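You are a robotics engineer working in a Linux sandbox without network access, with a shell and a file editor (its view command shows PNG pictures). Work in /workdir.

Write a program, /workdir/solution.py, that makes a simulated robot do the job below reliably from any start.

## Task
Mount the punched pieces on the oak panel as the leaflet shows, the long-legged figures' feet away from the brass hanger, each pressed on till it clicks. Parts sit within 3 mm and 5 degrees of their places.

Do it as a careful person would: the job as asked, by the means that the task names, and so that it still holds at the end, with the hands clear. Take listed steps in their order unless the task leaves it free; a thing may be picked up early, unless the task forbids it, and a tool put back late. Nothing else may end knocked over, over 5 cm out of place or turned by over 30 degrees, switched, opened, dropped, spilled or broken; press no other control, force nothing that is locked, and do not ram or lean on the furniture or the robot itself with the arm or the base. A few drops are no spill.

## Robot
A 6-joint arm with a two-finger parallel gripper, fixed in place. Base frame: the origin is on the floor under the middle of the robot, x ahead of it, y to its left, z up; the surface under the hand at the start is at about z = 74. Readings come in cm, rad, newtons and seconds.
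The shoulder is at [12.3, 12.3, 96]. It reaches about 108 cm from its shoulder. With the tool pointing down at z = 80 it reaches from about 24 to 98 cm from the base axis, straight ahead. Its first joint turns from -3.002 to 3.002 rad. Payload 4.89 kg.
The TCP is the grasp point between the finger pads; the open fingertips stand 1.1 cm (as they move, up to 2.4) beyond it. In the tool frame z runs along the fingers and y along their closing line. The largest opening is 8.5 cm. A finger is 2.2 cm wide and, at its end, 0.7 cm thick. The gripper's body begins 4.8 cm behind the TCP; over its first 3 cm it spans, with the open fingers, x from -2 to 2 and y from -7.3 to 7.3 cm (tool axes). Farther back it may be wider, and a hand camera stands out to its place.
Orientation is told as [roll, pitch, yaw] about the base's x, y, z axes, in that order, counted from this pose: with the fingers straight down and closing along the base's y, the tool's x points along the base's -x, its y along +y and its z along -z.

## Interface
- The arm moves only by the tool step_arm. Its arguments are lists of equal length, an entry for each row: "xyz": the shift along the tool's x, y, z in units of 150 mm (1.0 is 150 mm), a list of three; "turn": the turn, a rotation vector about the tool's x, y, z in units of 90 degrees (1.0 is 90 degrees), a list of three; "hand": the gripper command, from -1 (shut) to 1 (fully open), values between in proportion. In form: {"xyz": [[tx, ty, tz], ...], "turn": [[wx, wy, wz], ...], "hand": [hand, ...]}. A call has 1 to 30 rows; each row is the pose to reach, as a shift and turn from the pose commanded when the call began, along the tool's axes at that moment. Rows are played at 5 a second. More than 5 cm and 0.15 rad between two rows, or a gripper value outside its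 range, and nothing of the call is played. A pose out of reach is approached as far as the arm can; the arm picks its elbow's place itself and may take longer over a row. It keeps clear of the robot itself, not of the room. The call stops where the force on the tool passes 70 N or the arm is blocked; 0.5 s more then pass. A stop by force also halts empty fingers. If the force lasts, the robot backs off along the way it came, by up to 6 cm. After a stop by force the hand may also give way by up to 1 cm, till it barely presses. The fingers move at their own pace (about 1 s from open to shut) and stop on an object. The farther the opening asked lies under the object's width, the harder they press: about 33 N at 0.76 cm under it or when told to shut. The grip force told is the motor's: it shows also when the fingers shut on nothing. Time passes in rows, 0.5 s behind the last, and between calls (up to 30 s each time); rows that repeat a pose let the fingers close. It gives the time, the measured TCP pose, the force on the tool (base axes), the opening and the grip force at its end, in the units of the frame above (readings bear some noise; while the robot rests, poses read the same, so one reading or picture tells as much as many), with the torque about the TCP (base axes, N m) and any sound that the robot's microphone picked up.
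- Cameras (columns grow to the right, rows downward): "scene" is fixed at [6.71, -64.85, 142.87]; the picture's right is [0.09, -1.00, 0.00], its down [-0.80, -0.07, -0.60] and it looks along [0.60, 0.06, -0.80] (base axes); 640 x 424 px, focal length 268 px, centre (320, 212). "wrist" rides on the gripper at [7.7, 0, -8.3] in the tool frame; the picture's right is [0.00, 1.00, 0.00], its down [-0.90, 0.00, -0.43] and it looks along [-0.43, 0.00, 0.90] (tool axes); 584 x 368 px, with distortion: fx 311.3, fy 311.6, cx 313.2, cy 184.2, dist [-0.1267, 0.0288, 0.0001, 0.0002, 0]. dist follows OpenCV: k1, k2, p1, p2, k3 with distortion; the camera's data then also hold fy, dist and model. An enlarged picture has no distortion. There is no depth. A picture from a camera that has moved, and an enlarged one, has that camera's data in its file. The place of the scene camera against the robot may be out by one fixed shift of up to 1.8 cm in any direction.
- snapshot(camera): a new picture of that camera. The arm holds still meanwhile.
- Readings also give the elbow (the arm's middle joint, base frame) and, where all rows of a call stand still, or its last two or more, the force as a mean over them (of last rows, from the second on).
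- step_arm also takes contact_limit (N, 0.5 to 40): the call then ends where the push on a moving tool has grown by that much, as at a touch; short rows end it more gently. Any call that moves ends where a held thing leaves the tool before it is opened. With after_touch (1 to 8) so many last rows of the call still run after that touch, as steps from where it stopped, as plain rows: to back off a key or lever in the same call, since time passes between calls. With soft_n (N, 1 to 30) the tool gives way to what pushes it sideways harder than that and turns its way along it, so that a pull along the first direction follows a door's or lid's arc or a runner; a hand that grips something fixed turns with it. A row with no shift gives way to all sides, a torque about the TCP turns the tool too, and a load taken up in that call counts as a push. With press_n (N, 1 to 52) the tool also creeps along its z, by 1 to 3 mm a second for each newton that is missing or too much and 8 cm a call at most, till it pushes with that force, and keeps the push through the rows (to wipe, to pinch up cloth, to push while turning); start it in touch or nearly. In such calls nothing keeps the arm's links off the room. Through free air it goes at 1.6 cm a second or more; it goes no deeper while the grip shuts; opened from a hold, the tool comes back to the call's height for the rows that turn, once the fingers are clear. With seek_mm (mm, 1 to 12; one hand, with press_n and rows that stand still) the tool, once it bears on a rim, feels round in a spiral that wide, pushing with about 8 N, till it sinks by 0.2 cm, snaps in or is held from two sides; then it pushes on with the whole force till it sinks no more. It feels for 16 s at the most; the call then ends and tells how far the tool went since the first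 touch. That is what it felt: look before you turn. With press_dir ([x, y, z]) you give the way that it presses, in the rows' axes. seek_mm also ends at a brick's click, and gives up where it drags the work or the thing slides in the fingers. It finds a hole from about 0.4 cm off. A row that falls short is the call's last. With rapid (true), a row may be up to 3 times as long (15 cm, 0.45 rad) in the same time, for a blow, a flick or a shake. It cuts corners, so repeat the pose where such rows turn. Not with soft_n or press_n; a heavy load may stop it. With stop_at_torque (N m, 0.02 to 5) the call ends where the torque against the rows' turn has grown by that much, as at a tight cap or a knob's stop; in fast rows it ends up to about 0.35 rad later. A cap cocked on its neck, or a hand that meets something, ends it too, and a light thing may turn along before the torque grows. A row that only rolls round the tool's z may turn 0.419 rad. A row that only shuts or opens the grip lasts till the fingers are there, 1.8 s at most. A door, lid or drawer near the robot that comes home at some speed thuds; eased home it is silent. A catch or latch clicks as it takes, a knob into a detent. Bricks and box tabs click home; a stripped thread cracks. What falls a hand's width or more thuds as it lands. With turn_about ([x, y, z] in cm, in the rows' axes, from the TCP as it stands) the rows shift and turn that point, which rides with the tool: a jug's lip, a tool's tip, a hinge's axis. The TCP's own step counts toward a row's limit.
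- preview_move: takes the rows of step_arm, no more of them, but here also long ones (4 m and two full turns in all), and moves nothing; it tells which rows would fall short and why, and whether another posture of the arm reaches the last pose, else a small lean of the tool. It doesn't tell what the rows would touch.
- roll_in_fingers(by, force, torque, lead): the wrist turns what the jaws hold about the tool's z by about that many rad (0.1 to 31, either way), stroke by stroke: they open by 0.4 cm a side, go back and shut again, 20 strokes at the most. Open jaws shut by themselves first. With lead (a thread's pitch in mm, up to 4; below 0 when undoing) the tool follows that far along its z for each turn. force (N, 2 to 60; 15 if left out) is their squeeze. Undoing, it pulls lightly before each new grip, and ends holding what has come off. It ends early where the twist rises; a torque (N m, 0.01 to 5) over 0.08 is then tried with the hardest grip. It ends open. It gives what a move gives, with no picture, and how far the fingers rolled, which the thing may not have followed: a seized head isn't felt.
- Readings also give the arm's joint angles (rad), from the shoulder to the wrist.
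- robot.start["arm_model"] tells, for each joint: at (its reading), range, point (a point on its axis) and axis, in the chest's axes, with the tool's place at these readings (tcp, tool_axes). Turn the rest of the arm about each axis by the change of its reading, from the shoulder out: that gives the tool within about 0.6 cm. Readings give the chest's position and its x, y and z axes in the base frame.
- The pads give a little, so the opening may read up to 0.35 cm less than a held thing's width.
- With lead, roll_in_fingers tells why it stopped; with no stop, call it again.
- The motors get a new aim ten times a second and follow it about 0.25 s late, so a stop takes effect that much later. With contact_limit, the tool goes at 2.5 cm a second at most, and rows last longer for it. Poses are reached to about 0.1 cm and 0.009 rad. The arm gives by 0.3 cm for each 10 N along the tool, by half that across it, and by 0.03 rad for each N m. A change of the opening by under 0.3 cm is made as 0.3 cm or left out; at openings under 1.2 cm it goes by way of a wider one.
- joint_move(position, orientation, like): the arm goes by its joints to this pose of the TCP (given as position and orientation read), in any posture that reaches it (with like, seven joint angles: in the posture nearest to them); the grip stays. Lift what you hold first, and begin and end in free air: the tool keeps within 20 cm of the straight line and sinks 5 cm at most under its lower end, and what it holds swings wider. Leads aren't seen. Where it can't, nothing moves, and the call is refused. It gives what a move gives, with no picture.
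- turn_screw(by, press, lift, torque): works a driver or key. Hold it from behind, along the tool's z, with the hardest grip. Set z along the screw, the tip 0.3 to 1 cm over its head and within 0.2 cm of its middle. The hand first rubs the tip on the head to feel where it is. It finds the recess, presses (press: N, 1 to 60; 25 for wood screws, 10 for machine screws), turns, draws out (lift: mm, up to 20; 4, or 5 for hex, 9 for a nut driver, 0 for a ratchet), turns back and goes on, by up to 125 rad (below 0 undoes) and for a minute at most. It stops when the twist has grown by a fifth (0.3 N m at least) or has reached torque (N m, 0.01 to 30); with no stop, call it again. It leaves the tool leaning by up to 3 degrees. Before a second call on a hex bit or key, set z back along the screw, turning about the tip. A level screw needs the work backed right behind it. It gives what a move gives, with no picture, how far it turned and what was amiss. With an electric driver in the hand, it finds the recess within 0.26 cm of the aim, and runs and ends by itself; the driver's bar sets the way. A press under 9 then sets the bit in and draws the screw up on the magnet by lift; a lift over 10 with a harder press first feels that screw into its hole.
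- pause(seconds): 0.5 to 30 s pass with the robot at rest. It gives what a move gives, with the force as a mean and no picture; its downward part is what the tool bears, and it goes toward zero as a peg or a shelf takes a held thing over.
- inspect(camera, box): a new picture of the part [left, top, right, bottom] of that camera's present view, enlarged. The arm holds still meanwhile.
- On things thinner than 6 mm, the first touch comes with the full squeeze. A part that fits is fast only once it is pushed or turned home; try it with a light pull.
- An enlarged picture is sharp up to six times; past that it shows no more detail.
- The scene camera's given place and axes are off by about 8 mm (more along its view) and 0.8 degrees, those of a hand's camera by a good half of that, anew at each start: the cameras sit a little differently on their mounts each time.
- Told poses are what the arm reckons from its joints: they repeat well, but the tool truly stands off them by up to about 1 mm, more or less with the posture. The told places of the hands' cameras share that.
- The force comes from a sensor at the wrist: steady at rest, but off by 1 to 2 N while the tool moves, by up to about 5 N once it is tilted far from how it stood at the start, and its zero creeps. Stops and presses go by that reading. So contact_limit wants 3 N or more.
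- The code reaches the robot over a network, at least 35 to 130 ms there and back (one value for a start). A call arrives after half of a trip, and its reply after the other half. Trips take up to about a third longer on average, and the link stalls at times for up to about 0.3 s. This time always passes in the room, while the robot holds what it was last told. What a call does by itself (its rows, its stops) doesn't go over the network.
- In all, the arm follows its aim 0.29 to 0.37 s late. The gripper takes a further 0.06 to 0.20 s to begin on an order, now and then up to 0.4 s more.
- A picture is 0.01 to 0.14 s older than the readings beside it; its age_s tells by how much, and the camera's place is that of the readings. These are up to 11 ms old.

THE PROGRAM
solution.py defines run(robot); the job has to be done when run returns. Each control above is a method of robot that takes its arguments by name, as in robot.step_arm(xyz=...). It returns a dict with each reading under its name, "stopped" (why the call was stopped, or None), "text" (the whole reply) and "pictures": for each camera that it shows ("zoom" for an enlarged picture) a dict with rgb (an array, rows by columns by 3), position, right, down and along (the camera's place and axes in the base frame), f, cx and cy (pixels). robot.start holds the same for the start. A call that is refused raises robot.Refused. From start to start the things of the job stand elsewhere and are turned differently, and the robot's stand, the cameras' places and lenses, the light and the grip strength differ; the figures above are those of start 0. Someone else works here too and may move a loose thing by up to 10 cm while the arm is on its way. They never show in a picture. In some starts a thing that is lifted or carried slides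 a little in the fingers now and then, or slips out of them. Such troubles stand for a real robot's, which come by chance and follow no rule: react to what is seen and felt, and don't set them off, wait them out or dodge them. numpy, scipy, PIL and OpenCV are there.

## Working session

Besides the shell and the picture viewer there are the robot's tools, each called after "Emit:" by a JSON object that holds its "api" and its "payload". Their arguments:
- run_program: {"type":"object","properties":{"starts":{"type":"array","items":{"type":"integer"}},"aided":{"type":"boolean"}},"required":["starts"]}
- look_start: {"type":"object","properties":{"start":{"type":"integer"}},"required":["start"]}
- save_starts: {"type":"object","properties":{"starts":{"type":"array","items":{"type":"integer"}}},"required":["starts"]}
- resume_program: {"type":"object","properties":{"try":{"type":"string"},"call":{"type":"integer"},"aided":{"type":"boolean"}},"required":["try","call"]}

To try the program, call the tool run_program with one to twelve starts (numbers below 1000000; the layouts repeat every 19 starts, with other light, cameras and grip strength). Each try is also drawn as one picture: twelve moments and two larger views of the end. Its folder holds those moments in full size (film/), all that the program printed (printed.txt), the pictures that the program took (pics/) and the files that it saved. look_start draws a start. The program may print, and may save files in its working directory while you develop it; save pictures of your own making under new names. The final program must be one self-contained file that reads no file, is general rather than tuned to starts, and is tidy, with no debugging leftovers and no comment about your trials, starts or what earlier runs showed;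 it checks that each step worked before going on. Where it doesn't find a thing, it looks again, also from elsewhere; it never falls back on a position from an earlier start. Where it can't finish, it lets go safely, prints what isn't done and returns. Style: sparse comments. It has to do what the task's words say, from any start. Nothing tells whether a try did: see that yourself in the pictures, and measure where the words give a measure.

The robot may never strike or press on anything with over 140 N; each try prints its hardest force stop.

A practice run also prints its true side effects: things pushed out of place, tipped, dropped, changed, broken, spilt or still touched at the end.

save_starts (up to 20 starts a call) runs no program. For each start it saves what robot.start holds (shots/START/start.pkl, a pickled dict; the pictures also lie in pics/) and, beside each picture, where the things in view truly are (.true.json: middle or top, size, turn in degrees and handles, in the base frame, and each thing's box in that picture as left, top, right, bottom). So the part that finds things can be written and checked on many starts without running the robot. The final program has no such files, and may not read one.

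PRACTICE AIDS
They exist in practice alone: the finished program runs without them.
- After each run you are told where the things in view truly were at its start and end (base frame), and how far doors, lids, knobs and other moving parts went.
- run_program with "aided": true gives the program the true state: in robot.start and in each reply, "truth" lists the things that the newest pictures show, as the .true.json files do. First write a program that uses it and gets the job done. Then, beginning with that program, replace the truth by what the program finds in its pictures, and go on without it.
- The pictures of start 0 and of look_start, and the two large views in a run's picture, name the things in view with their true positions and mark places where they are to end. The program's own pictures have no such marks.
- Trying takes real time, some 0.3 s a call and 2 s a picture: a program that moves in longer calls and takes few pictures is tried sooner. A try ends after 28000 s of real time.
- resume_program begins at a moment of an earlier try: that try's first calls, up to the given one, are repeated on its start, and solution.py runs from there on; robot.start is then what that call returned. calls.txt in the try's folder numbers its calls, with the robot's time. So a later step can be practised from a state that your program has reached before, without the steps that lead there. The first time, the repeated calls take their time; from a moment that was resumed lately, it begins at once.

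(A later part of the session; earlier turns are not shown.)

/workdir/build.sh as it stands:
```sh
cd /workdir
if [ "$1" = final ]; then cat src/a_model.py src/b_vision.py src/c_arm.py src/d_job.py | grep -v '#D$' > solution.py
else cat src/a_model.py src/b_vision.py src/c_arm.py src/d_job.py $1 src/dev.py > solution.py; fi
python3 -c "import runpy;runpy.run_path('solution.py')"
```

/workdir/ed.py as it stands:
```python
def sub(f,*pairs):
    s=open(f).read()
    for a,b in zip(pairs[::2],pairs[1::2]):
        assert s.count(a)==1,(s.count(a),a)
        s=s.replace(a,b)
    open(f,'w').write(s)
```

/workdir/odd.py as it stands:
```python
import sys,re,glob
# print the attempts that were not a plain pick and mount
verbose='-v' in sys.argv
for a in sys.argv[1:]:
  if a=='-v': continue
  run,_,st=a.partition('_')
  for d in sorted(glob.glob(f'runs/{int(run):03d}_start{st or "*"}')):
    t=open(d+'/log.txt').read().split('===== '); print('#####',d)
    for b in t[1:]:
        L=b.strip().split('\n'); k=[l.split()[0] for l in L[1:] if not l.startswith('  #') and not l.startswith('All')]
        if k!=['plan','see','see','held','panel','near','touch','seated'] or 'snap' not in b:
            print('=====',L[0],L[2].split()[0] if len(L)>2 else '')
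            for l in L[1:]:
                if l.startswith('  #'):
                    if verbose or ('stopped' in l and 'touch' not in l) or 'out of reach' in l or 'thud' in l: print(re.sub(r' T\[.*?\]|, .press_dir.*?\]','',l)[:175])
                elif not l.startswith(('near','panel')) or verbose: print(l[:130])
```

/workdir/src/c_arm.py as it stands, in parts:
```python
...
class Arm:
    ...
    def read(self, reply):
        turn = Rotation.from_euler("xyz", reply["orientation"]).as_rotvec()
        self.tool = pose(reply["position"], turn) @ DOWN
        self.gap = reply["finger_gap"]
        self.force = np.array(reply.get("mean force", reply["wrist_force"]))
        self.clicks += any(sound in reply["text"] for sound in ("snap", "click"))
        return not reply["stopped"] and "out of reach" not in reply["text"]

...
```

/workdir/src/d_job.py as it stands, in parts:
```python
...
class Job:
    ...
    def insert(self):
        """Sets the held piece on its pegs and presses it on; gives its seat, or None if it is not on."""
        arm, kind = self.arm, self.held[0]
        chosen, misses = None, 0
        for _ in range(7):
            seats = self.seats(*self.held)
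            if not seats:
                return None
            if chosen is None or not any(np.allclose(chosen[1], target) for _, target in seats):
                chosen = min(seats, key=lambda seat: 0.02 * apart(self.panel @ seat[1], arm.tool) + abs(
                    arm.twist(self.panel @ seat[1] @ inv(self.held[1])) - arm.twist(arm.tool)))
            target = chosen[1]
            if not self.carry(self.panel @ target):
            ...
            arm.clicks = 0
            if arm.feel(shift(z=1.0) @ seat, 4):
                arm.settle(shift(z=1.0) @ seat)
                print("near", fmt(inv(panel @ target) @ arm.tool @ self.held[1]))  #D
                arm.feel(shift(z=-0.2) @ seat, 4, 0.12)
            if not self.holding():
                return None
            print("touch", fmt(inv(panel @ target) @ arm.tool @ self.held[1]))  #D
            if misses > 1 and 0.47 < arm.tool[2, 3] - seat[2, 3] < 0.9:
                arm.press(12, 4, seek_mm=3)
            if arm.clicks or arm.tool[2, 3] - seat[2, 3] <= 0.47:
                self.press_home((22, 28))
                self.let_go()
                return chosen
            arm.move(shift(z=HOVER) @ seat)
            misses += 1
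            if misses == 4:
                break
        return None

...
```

Emit:
{"api": "run_program", "payload": {"starts": [3,4,6,11,15,16,18], "aided": true}}

```text
start 3: the program ran to its end; ended at 410 s after 215 calls; force stops 0; side effects: none; picture: runs/016_start3/film.png
truly, at the start (base frame, cm): oak panel middle [47.9, -36.6, 75.7], turned -135.0 degrees; diamond border middle [67.1, -4.6, 75.5], turned -58.0 degrees; diamond border middle [18.7, -45.1, 75.5], turned -119.0 degrees; red ladder strip middle [66.0, -33.5, 75.5], turned -121.0 degrees; red ladder strip middle [86.4, -23.0, 75.4], turned 164.0 degrees; red ladder strip middle [45.1, -59.1, 75.5], turned -44.0 degrees; red ladder strip middle [38.3, -51.9, 75.5], turned -18.0 degrees; yellow ladder strip middle [74.5, -2.0, 75.5], turned -152.0 degrees; yellow ladder strip middle [23.5, -68.8, 75.5], turned 157.0 degrees; horned figure block middle [62.4, -16.3, 76.3], turned 38.0 degrees; horned figure block middle [34.7, -62.3, 76.3], turned 45.0 degrees; long-legged figure block middle [71.1, -25.9, 76.1], turned 42.0 degrees; long-legged figure block middle [10.0, -61.9, 76.1], turned -80.0 degrees; teal project board middle [46.7, -35.4, 74.3], turned -135.0 degrees
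truly, at the end (base frame, cm): oak panel middle [47.9, -36.6, 75.7], turned -135.0 degrees; diamond border middle [54.7, -43.4, 77.1], turned -135.0 degrees; diamond border middle [39.5, -28.2, 77.1], turned -135.0 degrees; red ladder strip middle [49.5, -26.6, 77.1], turned -135.0 degrees; red ladder strip middle [37.9, -38.1, 77.1], turned 45.0 degrees; red ladder strip middle [56.3, -33.4, 77.1], turned 45.0 degrees; red ladder strip middle [44.7, -45.0, 77.1], turned 45.0 degrees; yellow ladder strip middle [50.5, -39.2, 77.1], turned -135.0 degrees; yellow ladder strip middle [43.7, -32.4, 77.1], turned -135.0 degrees; horned figure block middle [47.6, -42.1, 77.9], turned -135.0 degrees; horned figure block middle [53.4, -36.3, 77.9], turned -135.0 degrees; long-legged figure block middle [40.8, -35.3, 77.7], turned -135.0 degrees; long-legged figure block middle [46.6, -29.5, 77.7], turned -135.0 degrees; teal project board middle [46.7, -35.5, 74.3], turned -135.0 degrees; panel leaflet middle [69.3, -61.2, 87.3], turned -127.0 degrees
All twelve pieces are mounted. tries 13 snaps 12 lay 0
real 482 cpu 41 pics 59

start 4: the program ran to its end; ended at 417 s after 229 calls; force stops 0; side effects: none; picture: runs/016_start4/film.png
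truly, at the start (base frame, cm): oak panel middle [47.4, -14.0, 75.7], turned 59.0 degrees; diamond border middle [60.0, 14.1, 75.5], turned -128.0 degrees; diamond border middle [26.9, -54.0, 75.5], turned -134.0 degrees; red ladder strip middle [65.9, 1.7, 75.5], turned -179.0 degrees; red ladder strip middle [89.3, -6.1, 75.4], turned -146.0 degrees; red ladder strip middle [21.3, -25.0, 75.5], turned 128.0 degrees; red ladder strip middle [35.9, -34.9, 75.5], turned 60.0 degrees; yellow ladder strip middle [76.1, 10.9, 75.5], turned -145.0 degrees; yellow ladder strip middle [15.4, -53.9, 75.5], turned -148.0 degrees; horned figure block middle [75.5, -7.2, 76.3], turned 47.0 degrees; horned figure block middle [37.5, -56.5, 76.3], turned -110.0 degrees; long-legged figure block middle [86.8, 5.9, 76.1], turned 150.0 degrees; long-legged figure block middle [21.6, -45.4, 76.1], turned 28.0 degrees; teal project board middle [46.7, -21.3, 74.3], turned -135.0 degrees
truly, at the end (base frame, cm): oak panel middle [47.4, -14.0, 75.7], turned 59.0 degrees; diamond border middle [57.6, -20.1, 77.1], turned -121.0 degrees; diamond border middle [39.1, -9.0, 77.1], turned -121.0 degrees; red ladder strip middle [56.7, -10.1, 77.1], turned -121.0 degrees; red ladder strip middle [48.4, -5.1, 77.1], turned -121.0 degrees; red ladder strip middle [48.3, -24.0, 77.1], turned -121.0 degrees; red ladder strip middle [40.0, -19.0, 77.1], turned 59.0 degrees; yellow ladder strip middle [52.5, -17.0, 77.1], turned -121.0 degrees; yellow ladder strip middle [44.2, -12.0, 77.1], turned -121.0 degrees; horned figure block middle [46.3, -8.6, 77.9], turned 59.0 degrees; horned figure block middle [42.1, -15.5, 77.9], turned 59.0 degrees; long-legged figure block middle [54.6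, -13.6, 77.7], turned 59.0 degrees; long-legged figure block middle [50.4, -20.5, 77.7], turned 59.0 degrees; teal project board middle [46.8, -21.3, 74.3], turned -135.0 degrees; panel leaflet middle [75.6, -41.8, 87.3], turned -138.0 degrees
All twelve pieces are mounted. tries 12 snaps 12 lay 0
real 511 cpu 40 pics 59

start 6: the program ran to its end; ended at 412 s after 224 calls; force stops 0; side effects: none; picture: runs/016_start6/film.png
truly, at the start (base frame, cm): oak panel middle [47.9, -36.6, 75.7], turned -135.0 degrees; diamond border middle [58.8, -5.0, 75.5], turned -135.0 degrees; diamond border middle [12.0, -48.9, 75.5], turned -158.0 degrees; red ladder strip middle [62.1, -29.2, 75.5], turned -116.0 degrees; red ladder strip middle [89.8, -19.2, 75.4], turned 152.0 degrees; red ladder strip middle [24.7, -77.4, 75.5], turned 65.0 degrees; red ladder strip middle [34.7, -48.9, 75.5], turned 173.0 degrees; yellow ladder strip middle [76.4, -2.3, 75.5], turned -72.0 degrees; yellow ladder strip middle [26.6, -53.1, 75.5], turned -145.0 degrees; horned figure block middle [63.7, -14.2, 76.3], turned -133.0 degrees; horned figure block middle [39.2, -57.1, 76.3], turned 120.0 degrees; long-legged figure block middle [74.6, -24.1, 76.1], turned 0.0 degrees; long-legged figure block middle [15.3, -60.5, 76.1], turned 145.0 degrees
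truly, at the end (base frame, cm): oak panel middle [47.9, -36.6, 75.7], turned -135.0 degrees; diamond border middle [39.5, -28.2, 77.1], turned -135.0 degrees; diamond border middle [54.7, -43.4, 77.1], turned -135.0 degrees; red ladder strip middle [56.3, -33.4, 77.1], turned -135.0 degrees; red ladder strip middle [49.5, -26.6, 77.1], turned -135.0 degrees; red ladder strip middle [37.9, -38.1, 77.1], turned 45.0 degrees; red ladder strip middle [44.7, -45.0, 77.1], turned -135.0 degrees; yellow ladder strip middle [50.5, -39.2, 77.1], turned -135.0 degrees; yellow ladder strip middle [43.7, -32.4, 77.1], turned -135.0 degrees; horned figure block middle [53.4, -36.3, 77.9], turned -135.0 degrees; horned figure block middle [47.6, -42.1, 77.9], turned -135.0 degrees; long-legged figure block middle [40.8, -35.3, 77.7], turned -135.0 degrees; long-legged figure block middle [46.6, -29.5, 77.7], turned -135.0 degrees; teal project board middle [46.7, -35.5, 74.3], turned -135.0 degrees; panel leaflet middle [70.3, -58.9, 87.3], turned -129.0 degrees
All twelve pieces are mounted. tries 13 snaps 12 lay 1
real 488 cpu 42 pics 59

start 11: the program ran to its end; ended at 422 s after 210 calls; force stops 0; side effects: none; picture: runs/016_start11/film.png
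truly, at the start (base frame, cm): oak panel middle [58.5, -26.0, 75.7], turned -135.0 degrees; diamond border middle [73.8, 8.8, 75.5], turned 46.0 degrees; diamond border middle [22.3, -38.3, 75.5], turned 50.0 degrees; red ladder strip middle [93.5, -6.4, 75.5], turned -148.0 degrees; red ladder strip middle [76.8, -21.7, 75.5], turned -162.0 degrees; red ladder strip middle [33.8, -65.3, 75.5], turned -138.0 degrees; red ladder strip middle [50.4, -44.2, 75.5], turned -111.0 degrees; yellow ladder strip middle [68.6, -7.2, 75.5], turned -14.0 degrees; yellow ladder strip middle [44.2, -38.7, 75.5], turned -42.0 degrees; horned figure block middle [86.1, 6.6, 76.3], turned 55.0 degrees; horned figure block middle [45.4, -62.4, 76.3], turned 97.0 degrees; long-legged figure block middle [90.2, -13.9, 76.1], turned -122.0 degrees; long-legged figure block middle [33.0, -49.3, 76.1], turned 137.0 degrees; teal project board middle [57.3, -24.8, 74.3], turned -135.0 degrees
truly, at the end (base frame, cm): oak panel middle [58.5, -26.0, 75.7], turned -135.0 degrees; diamond border middle [50.1, -17.6, 77.1], turned 45.0 degrees; diamond border middle [65.3, -32.8, 77.1], turned 45.0 degrees; red ladder strip middle [60.1, -16.0, 77.1], turned -135.0 degrees; red ladder strip middle [66.9, -22.8, 77.1], turned -135.0 degrees; red ladder strip middle [48.5, -27.6, 77.1], turned -135.0 degrees; red ladder strip middle [55.3, -34.4, 77.1], turned -135.0 degrees; yellow ladder strip middle [61.1, -28.6, 77.1], turned 45.0 degrees; yellow ladder strip middle [54.3, -21.8, 77.1], turned 45.0 degrees; horned figure block middle [64.0, -25.7, 77.9], turned -135.0 degrees; horned figure block middle [58.2, -31.5, 77.9], turned -135.0 degrees; long-legged figure block middle [57.2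, -18.9, 77.7], turned -135.0 degrees; long-legged figure block middle [51.4, -24.7, 77.7], turned -135.0 degrees; teal project board middle [57.4, -24.8, 74.3], turned -135.0 degrees; panel leaflet middle [79.7, -51.2, 87.3], turned -146.0 degrees
All twelve pieces are mounted. tries 12 snaps 12 lay 0
real 486 cpu 39 pics 56

start 15: the program ran to its end; ended at 478 s after 256 calls; force stops 0; side effects: none; picture: runs/016_start15/film.png
truly, at the start (base frame, cm): oak panel middle [51.4, -33.1, 75.7], turned -135.0 degrees; diamond border middle [55.9, -11.5, 75.5], turned -27.0 degrees; diamond border middle [14.8, -50.3, 75.5], turned -141.0 degrees; red ladder strip middle [85.4, -20.4, 75.5], turned -144.0 degrees; red ladder strip middle [59.8, 2.3, 75.5], turned -42.0 degrees; red ladder strip middle [28.6, -44.3, 75.5], turned -143.0 degrees; red ladder strip middle [42.8, -48.6, 75.5], turned -74.0 degrees; yellow ladder strip middle [87.8, -5.3, 75.5], turned -52.0 degrees; yellow ladder strip middle [37.2, -70.5, 75.5], turned 33.0 degrees; horned figure block middle [67.5, -6.0, 76.3], turned 161.0 degrees; horned figure block middle [46.7, -55.5, 76.3], turned 136.0 degrees; long-legged figure block middle [70.8, -24.8, 76.1], turned -143.0 degrees; long-legged figure block middle [23.7, -56.0, 76.1], turned -86.0 degrees
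truly, at the end (base frame, cm): oak panel middle [51.4, -33.1, 75.7], turned -135.0 degrees; diamond border middle [43.0, -24.6, 77.1], turned -135.0 degrees; diamond border middle [58.2, -39.9, 77.1], turned -135.0 degrees; red ladder strip middle [59.8, -29.9, 77.1], turned -135.0 degrees; red ladder strip middle [53.0, -23.1, 77.1], turned -135.0 degrees; red ladder strip middle [41.4, -34.6, 77.1], turned -135.0 degrees; red ladder strip middle [48.2, -41.4, 77.1], turned -135.0 degrees; yellow ladder strip middle [47.2, -28.8, 77.1], turned -135.0 degrees; yellow ladder strip middle [54.0, -35.7, 77.1], turned 45.0 degrees; horned figure block middle [56.9, -32.8, 77.9], turned -135.0 degrees; horned figure block middle [51.1, -38.5, 77.9], turned -135.0 degrees; long-legged figure block middle [50.1, -25.9, 77.7], turned -135.0 degrees; long-legged figure block middle [44.3, -31.7, 77.7], turned -135.0 degrees; teal project board middle [50.3, -31.9, 74.3], turned -135.0 degrees; panel leaflet middle [74.9, -57.1, 87.3], turned -145.0 degrees
All twelve pieces are mounted. tries 14 snaps 12 lay 0
real 563 cpu 62 pics 73

start 16: the program ran to its end; ended at 423 s after 235 calls; force stops 0; side effects: none; picture: runs/016_start16/film.png
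truly, at the start (base frame, cm): oak panel middle [51.4, -33.1, 75.7], turned -135.0 degrees; diamond border middle [76.3, 1.2, 75.5], turned 133.0 degrees; diamond border middle [13.1, -59.3, 75.5], turned 143.0 degrees; red ladder strip middle [73.8, -5.7, 75.5], turned 33.0 degrees; red ladder strip middle [90.6, -18.9, 75.4], turned -13.0 degrees; red ladder strip middle [23.5, -47.8, 75.5], turned -144.0 degrees; red ladder strip middle [47.7, -51.0, 75.5], turned -158.0 degrees; yellow ladder strip middle [66.8, -8.4, 75.5], turned -155.0 degrees; yellow ladder strip middle [36.5, -44.5, 75.5], turned 75.0 degrees; horned figure block middle [82.1, -15.6, 76.3], turned 138.0 degrees; horned figure block middle [38.2, -58.8, 76.3], turned 45.0 degrees; long-legged figure block middle [71.1, -27.3, 76.1], turned 118.0 degrees; long-legged figure block middle [34.8, -70.6, 76.1], turned -158.0 degrees
truly, at the end (base frame, cm): oak panel middle [51.4, -33.1, 75.7], turned -135.0 degrees; diamond border middle [43.0, -24.6, 77.1], turned 45.0 degrees; diamond border middle [58.2, -39.9, 77.1], turned -135.0 degrees; red ladder strip middle [53.0, -23.1, 77.1], turned 45.0 degrees; red ladder strip middle [59.8, -29.9, 77.1], turned 45.0 degrees; red ladder strip middle [41.4, -34.6, 77.1], turned -135.0 degrees; red ladder strip middle [48.2, -41.4, 77.1], turned -135.0 degrees; yellow ladder strip middle [54.0, -35.7, 77.1], turned -135.0 degrees; yellow ladder strip middle [47.2, -28.8, 77.1], turned 45.0 degrees; horned figure block middle [56.9, -32.8, 77.9], turned -135.0 degrees; horned figure block middle [51.1, -38.6, 77.9], turned -135.0 degrees; long-legged figure block middle [50.1, -26.0, 77.7], turned -135.0 degrees; long-legged figure block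 middle [44.3, -31.7, 77.7], turned -135.0 degrees; teal project board middle [50.3, -31.9, 74.3], turned -135.0 degrees; panel leaflet middle [71.7, -59.5, 87.3], turned -145.0 degrees
All twelve pieces are mounted. tries 14 snaps 12 lay 1
real 495 cpu 43 pics 63

start 18: the program ran to its end; ended at 493 s after 265 calls; force stops 0; side effects: none; picture: runs/016_start18/film.png
truly, at the start (base frame, cm): oak panel middle [56.0, -29.0, 75.7], turned -135.0 degrees; diamond border middle [64.8, -0.6, 75.5], turned 48.0 degrees; diamond border middle [27.7, -63.1, 75.5], turned 135.0 degrees; red ladder strip middle [73.3, -25.5, 75.5], turned -148.0 degrees; red ladder strip middle [94.8, -5.7, 75.5], turned 52.0 degrees; red ladder strip middle [34.0, -33.3, 75.5], turned 117.0 degrees; red ladder strip middle [35.2, -50.2, 75.5], turned 26.0 degrees; yellow ladder strip middle [86.5, -1.9, 75.5], turned 148.0 degrees; yellow ladder strip middle [42.6, -42.9, 75.5], turned -56.0 degrees; horned figure block middle [65.8, -11.2, 76.3], turned 114.0 degrees; horned figure block middle [46.1, -61.0, 76.3], turned -124.0 degrees; long-legged figure block middle [79.2, -18.2, 76.1], turned 42.0 degrees; long-legged figure block middle [26.0, -41.8, 76.1], turned 162.0 degrees; teal project board middle [54.8, -27.8, 74.3], turned -135.0 degrees
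truly, at the end (base frame, cm): oak panel middle [55.7, -28.4, 75.7], turned -133.0 degrees; diamond border middle [47.0, -20.2, 77.1], turned 47.0 degrees; diamond border middle [62.7, -35.0, 77.1], turned -133.0 degrees; red ladder strip middle [56.9, -18.4, 77.1], turned -133.0 degrees; red ladder strip middle [63.9, -25.0, 77.1], turned 46.0 degrees; red ladder strip middle [45.7, -30.3, 77.1], turned 47.0 degrees; red ladder strip middle [52.8, -36.9, 77.1], turned 47.0 degrees; yellow ladder strip middle [58.3, -30.9, 77.1], turned 47.0 degrees; yellow ladder strip middle [51.3, -24.3, 77.1], turned 47.0 degrees; horned figure block middle [61.1, -28.0, 77.9], turned -133.0 degrees; horned figure block middle [55.5, -33.9, 77.9], turned -133.0 degrees; long-legged figure block middle [48.5, -27.3, 77.7], turned -133.0 degrees; long-legged figure block middle [54.1, -21.4, 77.7], turned -134.0 degrees; teal project board middle [54.8, -27.8, 74.3], turned -135.0 degrees; panel leaflet middle [82.8, -48.1, 87.3], turned -139.0 degrees
All twelve pieces are mounted. tries 13 snaps 12 lay 0
real 591 cpu 43 pics 67
```

```bash
cd /workdir; python3 odd.py 16_18 16_15 16_16| grep -v '^see \|^known' | cut -c1-125; grep -n '^panel\|^locate' runs/016_start18/log.txt
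```

```text
##### runs/016_start18
===== diamond border 0 #17
plan 0.34 0.0 0.0 1.8 0.0 0.0 0.0 0.0 0.0
  #23 t70.8 n12  p[59.66, -6.66, 83.73] o[-0.005, -0.004, 0.838] F[0.0, 0.3, -0.1] g1.11/0.0 stopped in row 4: the held thing
===== diamond border 0 #25
plan 0.2 0.0 3.14 1.8 0.0 0.0 0.0 0.0 0.0
held [ 1.59 -0.18 -1.51] yaw-179.8 rp[ 0.82 -0.15] was [ 1.87 -0.   -1.47] yaw-179.6 rp[ 0.42 -0.07] 0.996 0.82
touch [-0.02 -0.01  0.19] yaw0.2 rp[0.29 0.04]
seated [-0.05  0.    0.08] yaw0.2 rp[0.25 0.  ] 0.998 1
===== diamond border 1 #42
plan 0.32 0.0 0.0 1.8 0.0 0.0 0.0 0.0 0.0
plan 0.31 0.0 0.0 1.8 0.0 0.0 0.0 0.0 0.0
held [ 1.85 -0.19 -1.52] yaw-0.2 rp[ 0.55 -0.63] was [ 1.83 -0.   -1.51] yaw-0.3 rp[ 0.03 -0.5 ] 0.995 0.81
touch [ 0.01 -0.02  0.52] yaw-0.4 rp[-0.24 -0.19]
held [ 1.83 -0.21 -1.52] yaw0.0 rp[ 0.61 -0.58] was [ 1.85 -0.19 -1.52] yaw-0.2 rp[ 0.55 -0.63] 0.995 0.8
touch [-0.02 -0.    0.49] yaw-0.0 rp[ 0.1  -0.14]
held [ 1.82 -0.18 -1.5 ] yaw0.0 rp[ 0.52 -0.64] was [ 1.83 -0.21 -1.52] yaw0.0 rp[ 0.61 -0.58] 0.993 0.81
touch [ 0.01 -0.01  0.52] yaw-0.1 rp[ 0.02 -0.25]
seated [-0.06  0.65 -0.01] yaw1.8 rp[-0.25  0.05] 0.998 1
locate [ 54.78 -27.83  76.17] yaw137.5 rp[0. 0.] [ 54.93 -27.77  76.16] yaw136.9 rp[0. 0.] 44.0 -0.8929219600725953
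seated [ 0.01  0.03 -0.04] yaw0.4 rp[0.79 0.08] 0.996 1
===== red ladder strip 2 #78
plan 0.13 0.0 3.14 0.0 0.0 0.0 0.0 0.0 0.0
held [ 0.06 -0.04 -1.43] yaw-179.9 rp[-0.44 -0.55] was [ 0.06  0.05 -1.47] yaw179.9 rp[ 0.   -0.24] 0.96 1.0
touch [ 0.01 -0.07  0.57] yaw0.2 rp[-0.04 -0.03]
held [ 0.04 -0.07 -1.45] yaw-179.9 rp[-0.24 -0.56] was [ 0.06 -0.04 -1.43] yaw-179.9 rp[-0.44 -0.55] 0.959 1.0
touch [ 0.04 -0.01  0.2 ] yaw-0.2 rp[-0.29 -0.16]
seated [-0.02 -0.02  0.08] yaw-0.2 rp[-0.09 -0.25] 0.994 1
===== red ladder strip 5 #133
plan 0.44 0.0 3.14 0.0 0.0 0.0 0.0 0.0 0.0
held [-0.21  0.08 -1.48] yaw-179.6 rp[-0.18 -0.49] was [-0.02  0.01 -1.49] yaw-179.9 rp[ 0.05 -0.36] 0.89 1.0
touch [-0.04  0.03  0.47] yaw-0.1 rp[-0.07 -0.2 ]
held [-0.22  0.07 -1.5 ] yaw-179.7 rp[-0.16 -0.38] was [-0.21  0.08 -1.48] yaw-179.6 rp[-0.18 -0.49] 0.891 1.0
touch [-0.04 -0.01  0.44] yaw0.3 rp[-0.04 -0.1 ]
seated [-0.04  0.02 -0.04] yaw0.2 rp[-0.07  0.12] 0.994 1
===== yellow ladder strip 7 #171
plan 0.43 0.0 3.14 0.0 0.0 0.0 0.0 0.0 0.0
held [ 0.17 -0.04 -1.38] yaw-179.6 rp[ 0.23 -0.17] was [ 0.   -0.02 -1.42] yaw179.9 rp[ 0.26 -0.17] 0.983 1.0
touch [-0.01  0.01  0.58] yaw0.1 rp[ 0.35 -0.05]
held [ 0.15 -0.06 -1.37] yaw-179.7 rp[ 0.16 -0.31] was [ 0.17 -0.04 -1.38] yaw-179.6 rp[ 0.23 -0.17] 0.983 1.0
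touch [0.01 0.01 0.16] yaw0.1 rp[-0.13 -0.48]
seated [0.01 0.02 0.02] yaw0.0 rp[ 0.2  -0.09] 0.996 1
##### runs/016_start15
===== red ladder strip 3 #64
plan 0.31 0.0 0.0 0.0 0.0 0.0 0.0 0.0 0.0
===== red ladder strip 3 #69
plan 0.38 0.0 0.0 0.0 0.0 0.0 0.0 0.0 0.0
held [-0.21  0.17 -1.41] yaw0.1 rp[-0.28  0.55] was [ 0.03  0.02 -1.46] yaw-0.1 rp[-0.25  0.14] 0.971 0.98
touch [0.02 0.03 0.15] yaw0.2 rp[0.13 0.07]
seated [ 0.01 -0.   -0.07] yaw0.1 rp[ 0.36 -0.4 ] 0.995 1
===== yellow ladder strip 6 #120
stray [ 61.6  -42.67  75.85] yaw45.0 rp[0. 0.]
outline [ 60.38 -41.33  76.83] yaw58.0 rp[-21.08  91.97] [0.32 0.29 1.  ] [0.04 0.64 1.  ]
outline [ 60.98 -41.31  72.59] yaw-44.3 rp[10.01 99.13] [0.5 0.3 1. ] [0.05 0.79 1.  ]
outline [ 59.88 -42.21  72.69] yaw120.2 rp[ 25.2  -98.26] [0.48 0.28 1.  ] [0.05 0.79 1.  ]
stray [ 38.96 -69.32  75.85] yaw117.3 rp[0. 0.]
plan 0.1 0.0 3.14 0.0 0.0 0.0 0.0 0.0 0.0
held [ 0.01  0.11 -1.8 ] yaw180.0 rp[-0.25  0.28] was [ 0.02  0.02 -1.5 ] yaw-179.9 rp[-0.38  0.03] 0.983 1.0
touch [-0.01  0.02  0.15] yaw-0.2 rp[-0.04  0.13]
seated [ 0.   -0.01  0.03] yaw-0.2 rp[-0.07  0.06] 0.997 1
===== horned figure block 9 #188
plan 0.36 0.0 0.0 0.0 0.0 0.0 0.0 0.0 0.0
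  #194 t375.6 n17  p[48.32, -49.38, 84.7] o[0.002, 0.0, -1.778] F[0.8, -0.4, 0.4] g4.33/0.1 stopped in row 7: the held thing 
===== horned figure block 9 #196
plan 0.29 0.0 0.0 0.0 0.0 0.0 0.0 0.0 0.0
held [ 0.14  0.14 -0.97] yaw-0.1 rp[0.22 0.38] was [-0.03 -0.   -0.74] yaw-0.0 rp[0.09 0.05] 0.998 0.99
touch [-0.02 -0.03  0.53] yaw-0.2 rp[ 0.3  -0.21]
held [ 0.15  0.14 -1.02] yaw-0.0 rp[0.15 0.4 ] was [ 0.14  0.14 -0.97] yaw-0.1 rp[0.22 0.38] 0.998 0.99
touch [-0.01  0.03  0.14] yaw-0.4 rp[-0.34  0.1 ]
seated [-0.02 -0.01  0.02] yaw-0.4 rp[ 0.03 -0.29] 0.998 1
===== long-legged figure block 10 #219
plan 0.11 0.0 0.0 0.0 0.0 0.0 0.0 0.0 0.0
held [ 0.06  0.19 -1.09] yaw-0.0 rp[-0.37 -0.19] was [ 0.02  0.06 -1.06] yaw0.2 rp[-0.13  0.04] 0.999 0.99
touch [-0.01 -0.01  0.49] yaw0.2 rp[-0.24  0.13]
held [ 0.05  0.15 -1.05] yaw-0.1 rp[-0.37 -0.18] was [ 0.06  0.19 -1.09] yaw-0.0 rp[-0.37 -0.19] 0.999 0.99
touch [-0.   -0.01  0.17] yaw-0.4 rp[-0.23  0.15]
seated [-0.03 -0.01  0.02] yaw-0.3 rp[ 0.21 -0.29] 0.999 1
##### runs/016_start16
===== red ladder strip 5 #96
plan 4.03 0.0 3.14 0.0 0.0 0.05 0.0 0.0 0.0
===== red ladder strip 5 #101
plan 4.8 0.0 3.14 0.0 0.0 0.1 0.0 0.0 0.05
lay [75.58 -6.42 76.41] yaw90.0 rp[0. 0.] 0.88
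held [-0.04 -0.07 -1.18] yaw-179.9 rp[ 4.24 -0.4 ] was [ 0.03  0.15 -1.23] yaw-179.8 rp[ 5.79 -0.16] 0.971 1.0
===== red ladder strip 5 #114
plan 0.39 0.0 3.14 0.0 0.0 0.0 0.0 0.0 0.0
held [-0.11 -0.12 -1.42] yaw-179.9 rp[-0.32 -0.36] was [ 0.02 -0.06 -1.46] yaw179.6 rp[-0.18 -0.07] 0.955 1.0
touch [-0.01 -0.02  0.56] yaw0.1 rp[-0.33 -0.03]
held [-0.11 -0.09 -1.41] yaw-179.9 rp[-0.29 -0.38] was [-0.11 -0.12 -1.42] yaw-179.9 rp[-0.32 -0.36] 0.954 1.0
touch [0.04 0.04 0.2 ] yaw0.2 rp[-0.29 -0.06]
seated [0.   0.01 0.03] yaw0.2 rp[-0.05 -0.05] 0.992 1
3:locate [ 55.38 -28.38  76.2 ] yaw135.2 rp[0. 0.] [ 55.14 -28.11  76.3 ] yaw135.1 rp[0. 0.] 47.0 -0.9165154264972777
60:panel [-0.02 -0.04 -0.04] yaw-0.1 rp[-0.  0.] 8.0
89:panel [0.02 0.1  0.01] yaw0.1 rp[-0.  0.] 10.0
103:panel [ 0.02 -0.01 -0.  ] yaw0.0 rp[0. 0.] 10.0
112:panel [-0.02 -0.01  0.01] yaw0.0 rp[-0.  0.] 10.0
126:locate [ 54.78 -27.83  76.17] yaw137.5 rp[0. 0.] [ 54.93 -27.77  76.16] yaw136.9 rp[0. 0.] 44.0 -0.8929219600725953
142:panel [ 0.05 -0.    0.02] yaw-0.2 rp[0. 0.] 8.0
151:panel [-0.   -0.02  0.01] yaw0.0 rp[0. 0.] 8.0
175:panel [-0.02 -0.    0.01] yaw0.1 rp[0. 0.] 8.0
199:panel [0.04 0.06 0.02] yaw-0.0 rp[0. 0.] 15.0
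228:panel [-0.06 -0.06  0.02] yaw0.2 rp[0. 0.] 9.0
238:panel [ 0.02 -0.   -0.01] yaw0.0 rp[0. 0.] 9.0
263:panel [ 0.03 -0.01 -0.01] yaw-0.1 rp[0. 0.] 11.0
288:panel [-0.    0.05 -0.01] yaw0.0 rp[0. 0.] 8.0
302:panel [-0.01 -0.01  0.02] yaw-0.0 rp[0. 0.] 12.0
326:panel [ 0.01 -0.03 -0.  ] yaw-0.0 rp[0. 0.] 8.0
355:panel [-0.01 -0.    0.01] yaw0.0 rp[0. 0.] 6.0
380:panel [-0.04  0.02 -0.02] yaw-0.1 rp[0. 0.] 9.0
406:panel [ 0.05 -0.01  0.  ] yaw0.0 rp[0. 0.] 11.0
```

```bash
cd /workdir; sed -n 88,127p runs/016_start18/log.txt | sed "s/'press_dir': [^}]*//" | cut -c1-330; python3 - <<'E'
import re,glob,numpy as np
H=[];F=[]
for f in glob.glob('runs/01[256]_start*/log.txt'):
    for b in open(f).read().split('====='):
        t=[float(re.findall(r'-?\d+\.\d*',l)[2]) for l in b.split('\n') if l.startswith('touch')]
        if t: H.append(t)
import collections
print(collections.Counter(map(len,H)))
a=np.concatenate(H); print(np.histogram(a,np.arange(0,0.8,0.04))[0])
E
```

```text
held [ 1.85 -0.19 -1.52] yaw-0.2 rp[ 0.55 -0.63] was [ 1.83 -0.   -1.51] yaw-0.3 rp[ 0.03 -0.5 ] 0.995 0.81
panel [0.02 0.1  0.01] yaw0.1 rp[-0.  0.] 10.0
  #52 t120.8 n2  p[46.16, -21.91, 83.42] o[-0.005, 0.014, 0.799] F[-0.1, -0.2, 0.3] T[0.03, -0.02, 0.01] g2.15/40.2
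  #53 t123.1 n8 {'contact_limit': 4} p[46.23, -21.83, 80.42] o[-0.005, 0.013, 0.799] F[-0.4, -0.4, 0.4] T[0.06, -0.05, 0.01] g2.15/41.0
  #54 t124.3 n2  p[46.12, -21.95, 80.53] o[-0.012, 0.007, 0.789] F[-0.3, 0.7, -0.4] T[-0.09, -0.05, 0.01] g2.15/40.5
  #55 t125.4 n2  p[46.26, -21.95, 80.51] o[-0.005, 0.014, 0.799] F[-0.7, 0.6, -0.1] T[-0.09, -0.09, 0.01] g2.15/40.3
  #56 t126.5 n2  p[46.15, -21.84, 80.52] o[-0.005, 0.014, 0.798] F[-0.7, 0.1, 0.2] T[0.0, -0.1, 0.01] g2.15/40.8
  #57 t127.7 n2  p[46.14, -21.84, 80.51] o[-0.012, 0.007, 0.789] F[-0.6, 0.2, 0.1] T[-0.02, -0.08, 0.02] g2.15/40.6
near [0.01 0.06 1.02] yaw-0.4 rp[-0.24 -0.31]
  #58 t129.8 n11 {'contact_limit': 4} p[46.19, -21.89, 80.01] o[-0.012, 0.009, 0.789] F[-0.2, 0.3, 1.4] T[0.02, 0.0, 0.0] g2.15/40.3 stopped in row 7: touch
touch [ 0.01 -0.02  0.52] yaw-0.4 rp[-0.24 -0.19]
  #59 t131.3 n4  p[46.19, -21.9, 83.74] o[-0.005, 0.014, 0.798] F[-0.06, -0.15, -0.99] T[0.06, 0.03, 0.0] g2.15/40.7
  #60 t132.7 n3  p[46.19, -21.9, 83.73] o[-0.005, 0.014, 0.798] F[0.18, -0.38, -1.43] T[0.04, 0.01, 0.0] g2.15/40.1
  #61 snapshot pic19
held [ 1.83 -0.21 -1.52] yaw0.0 rp[ 0.61 -0.58] was [ 1.85 -0.19 -1.52] yaw-0.2 rp[ 0.55 -0.63] 0.995 0.8
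panel [ 0.02 -0.01 -0.  ] yaw0.0 rp[0. 0.] 10.0
  #62 t135.7 n9 {'contact_limit': 4} p[46.19, -21.9, 80.41] o[-0.014, 0.016, 0.791] F[-1.0, -0.7, 0.2] T[0.09, -0.13, 0.02] g2.15/40.5
near [-0.02 -0.02  0.9 ] yaw-0.0 rp[-0.3   0.27]
  #63 t137.7 n10 {'contact_limit': 4} p[46.18, -21.9, 79.99] o[-0.007, 0.009, 0.791] F[0.1, 0.1, -0.1] T[-0.01, 0.03, 0.01] g2.15/40.4 stopped in row 7: touch
touch [-0.02 -0.    0.49] yaw-0.0 rp[ 0.1  -0.14]
  #64 t139.3 n4  p[46.16, -21.88, 83.65] o[-0.007, 0.009, 0.791] F[-0.62, -0.35, -0.29] T[0.13, -0.04, -0.01] g2.15/40.6
  #65 t140.6 n3  p[46.27, -21.87, 83.72] o[-0.014, 0.016, 0.791] F[-0.13, 0.17, -0.56] T[-0.04, -0.01, 0.01] g2.15/40.4
  #66 snapshot pic20
held [ 1.82 -0.18 -1.5 ] yaw0.0 rp[ 0.52 -0.64] was [ 1.83 -0.21 -1.52] yaw0.0 rp[ 0.61 -0.58] 0.993 0.81
panel [-0.02 -0.01  0.01] yaw0.0 rp[-0.  0.] 10.0
  #67 t143.6 n9 {'contact_limit': 4} p[46.21, -21.89, 80.48] o[-0.007, 0.008, 0.79] F[0.2, -0.6, -0.2] T[0.09, 0.02, 0.02] g2.15/40.3
near [ 0.01 -0.01  1.  ] yaw-0.1 rp[ 0.02 -0.25]
  #68 t145.6 n10 {'contact_limit': 4} p[46.21, -21.89, 80.0] o[-0.007, 0.008, 0.79] F[0.6, 0.4, -0.6] T[0.02, -0.05, 0.02] g2.15/40.5 stopped in row 6: touch
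touch [ 0.01 -0.01  0.52] yaw-0.1 rp[ 0.02 -0.25]
  #69 t156.7 n4 {'press_n': 12, } p[45.82, -21.4, 79.54] o[-0.012, 0.03, 0.833] F[0.12, -0.07, 6.67] T[0.05, 0.0, -0.27] g2.18/40.7 the tool went since the first touch: [-0.39, 0.49, -0.08] stopped in row 4: it sank and bears again, or is held from two sides; the commanded pose is now the measured one
  #70 t159.1 n8 {'press_n': 22, } p[45.77, -21.43, 79.39] o[-0.014, 0.03, 0.831] F[-2.91, 2.52, 18.9] T[0.06, 0.11, -0.34] g2.15/40.6 heard: snap
  #71 t160.0 n1  p[45.77, -21.43, 79.39] o[-0.014, 0.03, 0.831] F[-0.5, 0.9, 5.8] T[-0.02, 0.06, -0.32] g2.15/40.9
  #72 t161.8 n2  p[45.77, -21.43, 79.39] o[-0.014, 0.03, 0.829] F[0.36, 0.19, 0.48] T[-0.04, 0.05, 0.01] g2.96/0.0
  #73 t163.5 n5  p[45.84, -21.38, 86.16] o[-0.012, 0.032, 0.84] F[-0.5, 0.42, -0.1] T[-0.04, -0.06, 0.01] g2.96/0.1
  #74 snapshot pic21
seated [-0.06  0.65 -0.01] yaw1.8 rp[-0.25  0.05] 0.998 1
  #75 t167.8 n17  p[56.97, -29.98, 98.93] o[0.0, 0.402, -0.763] F[-0.79, -0.2, 0.17] T[0.03, -0.11, -0.05] g8.51/0.1
  #76 snapshot pic22
locate [ 54.78 -27.83  76.17] yaw137.5 rp[0. 0.] [ 54.93 -27.77  76.16] yaw136.9 rp[0. 0.] 44.0 -0.8929219600725953
  #77 snapshot pic23
Counter({1: 165, 2: 13, 3: 7})
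[ 0  0 15 67 55 34  3  1  1  0  1  7  9  7  8  0  0  0  0]
```

```bash
cd /workdir; python3 - <<'E'
from ed import sub
sub('src/d_job.py','''        chosen, misses = None, 0
        for _ in range(7):''','''        chosen, misses = None, 0
        for _ in range(8):''','if misses > 1 and 0.47','if misses > 2 and 0.47','if misses == 4:','if misses == 5:')
E
sh build.sh src/xd.py
```

```text
(no output)
```

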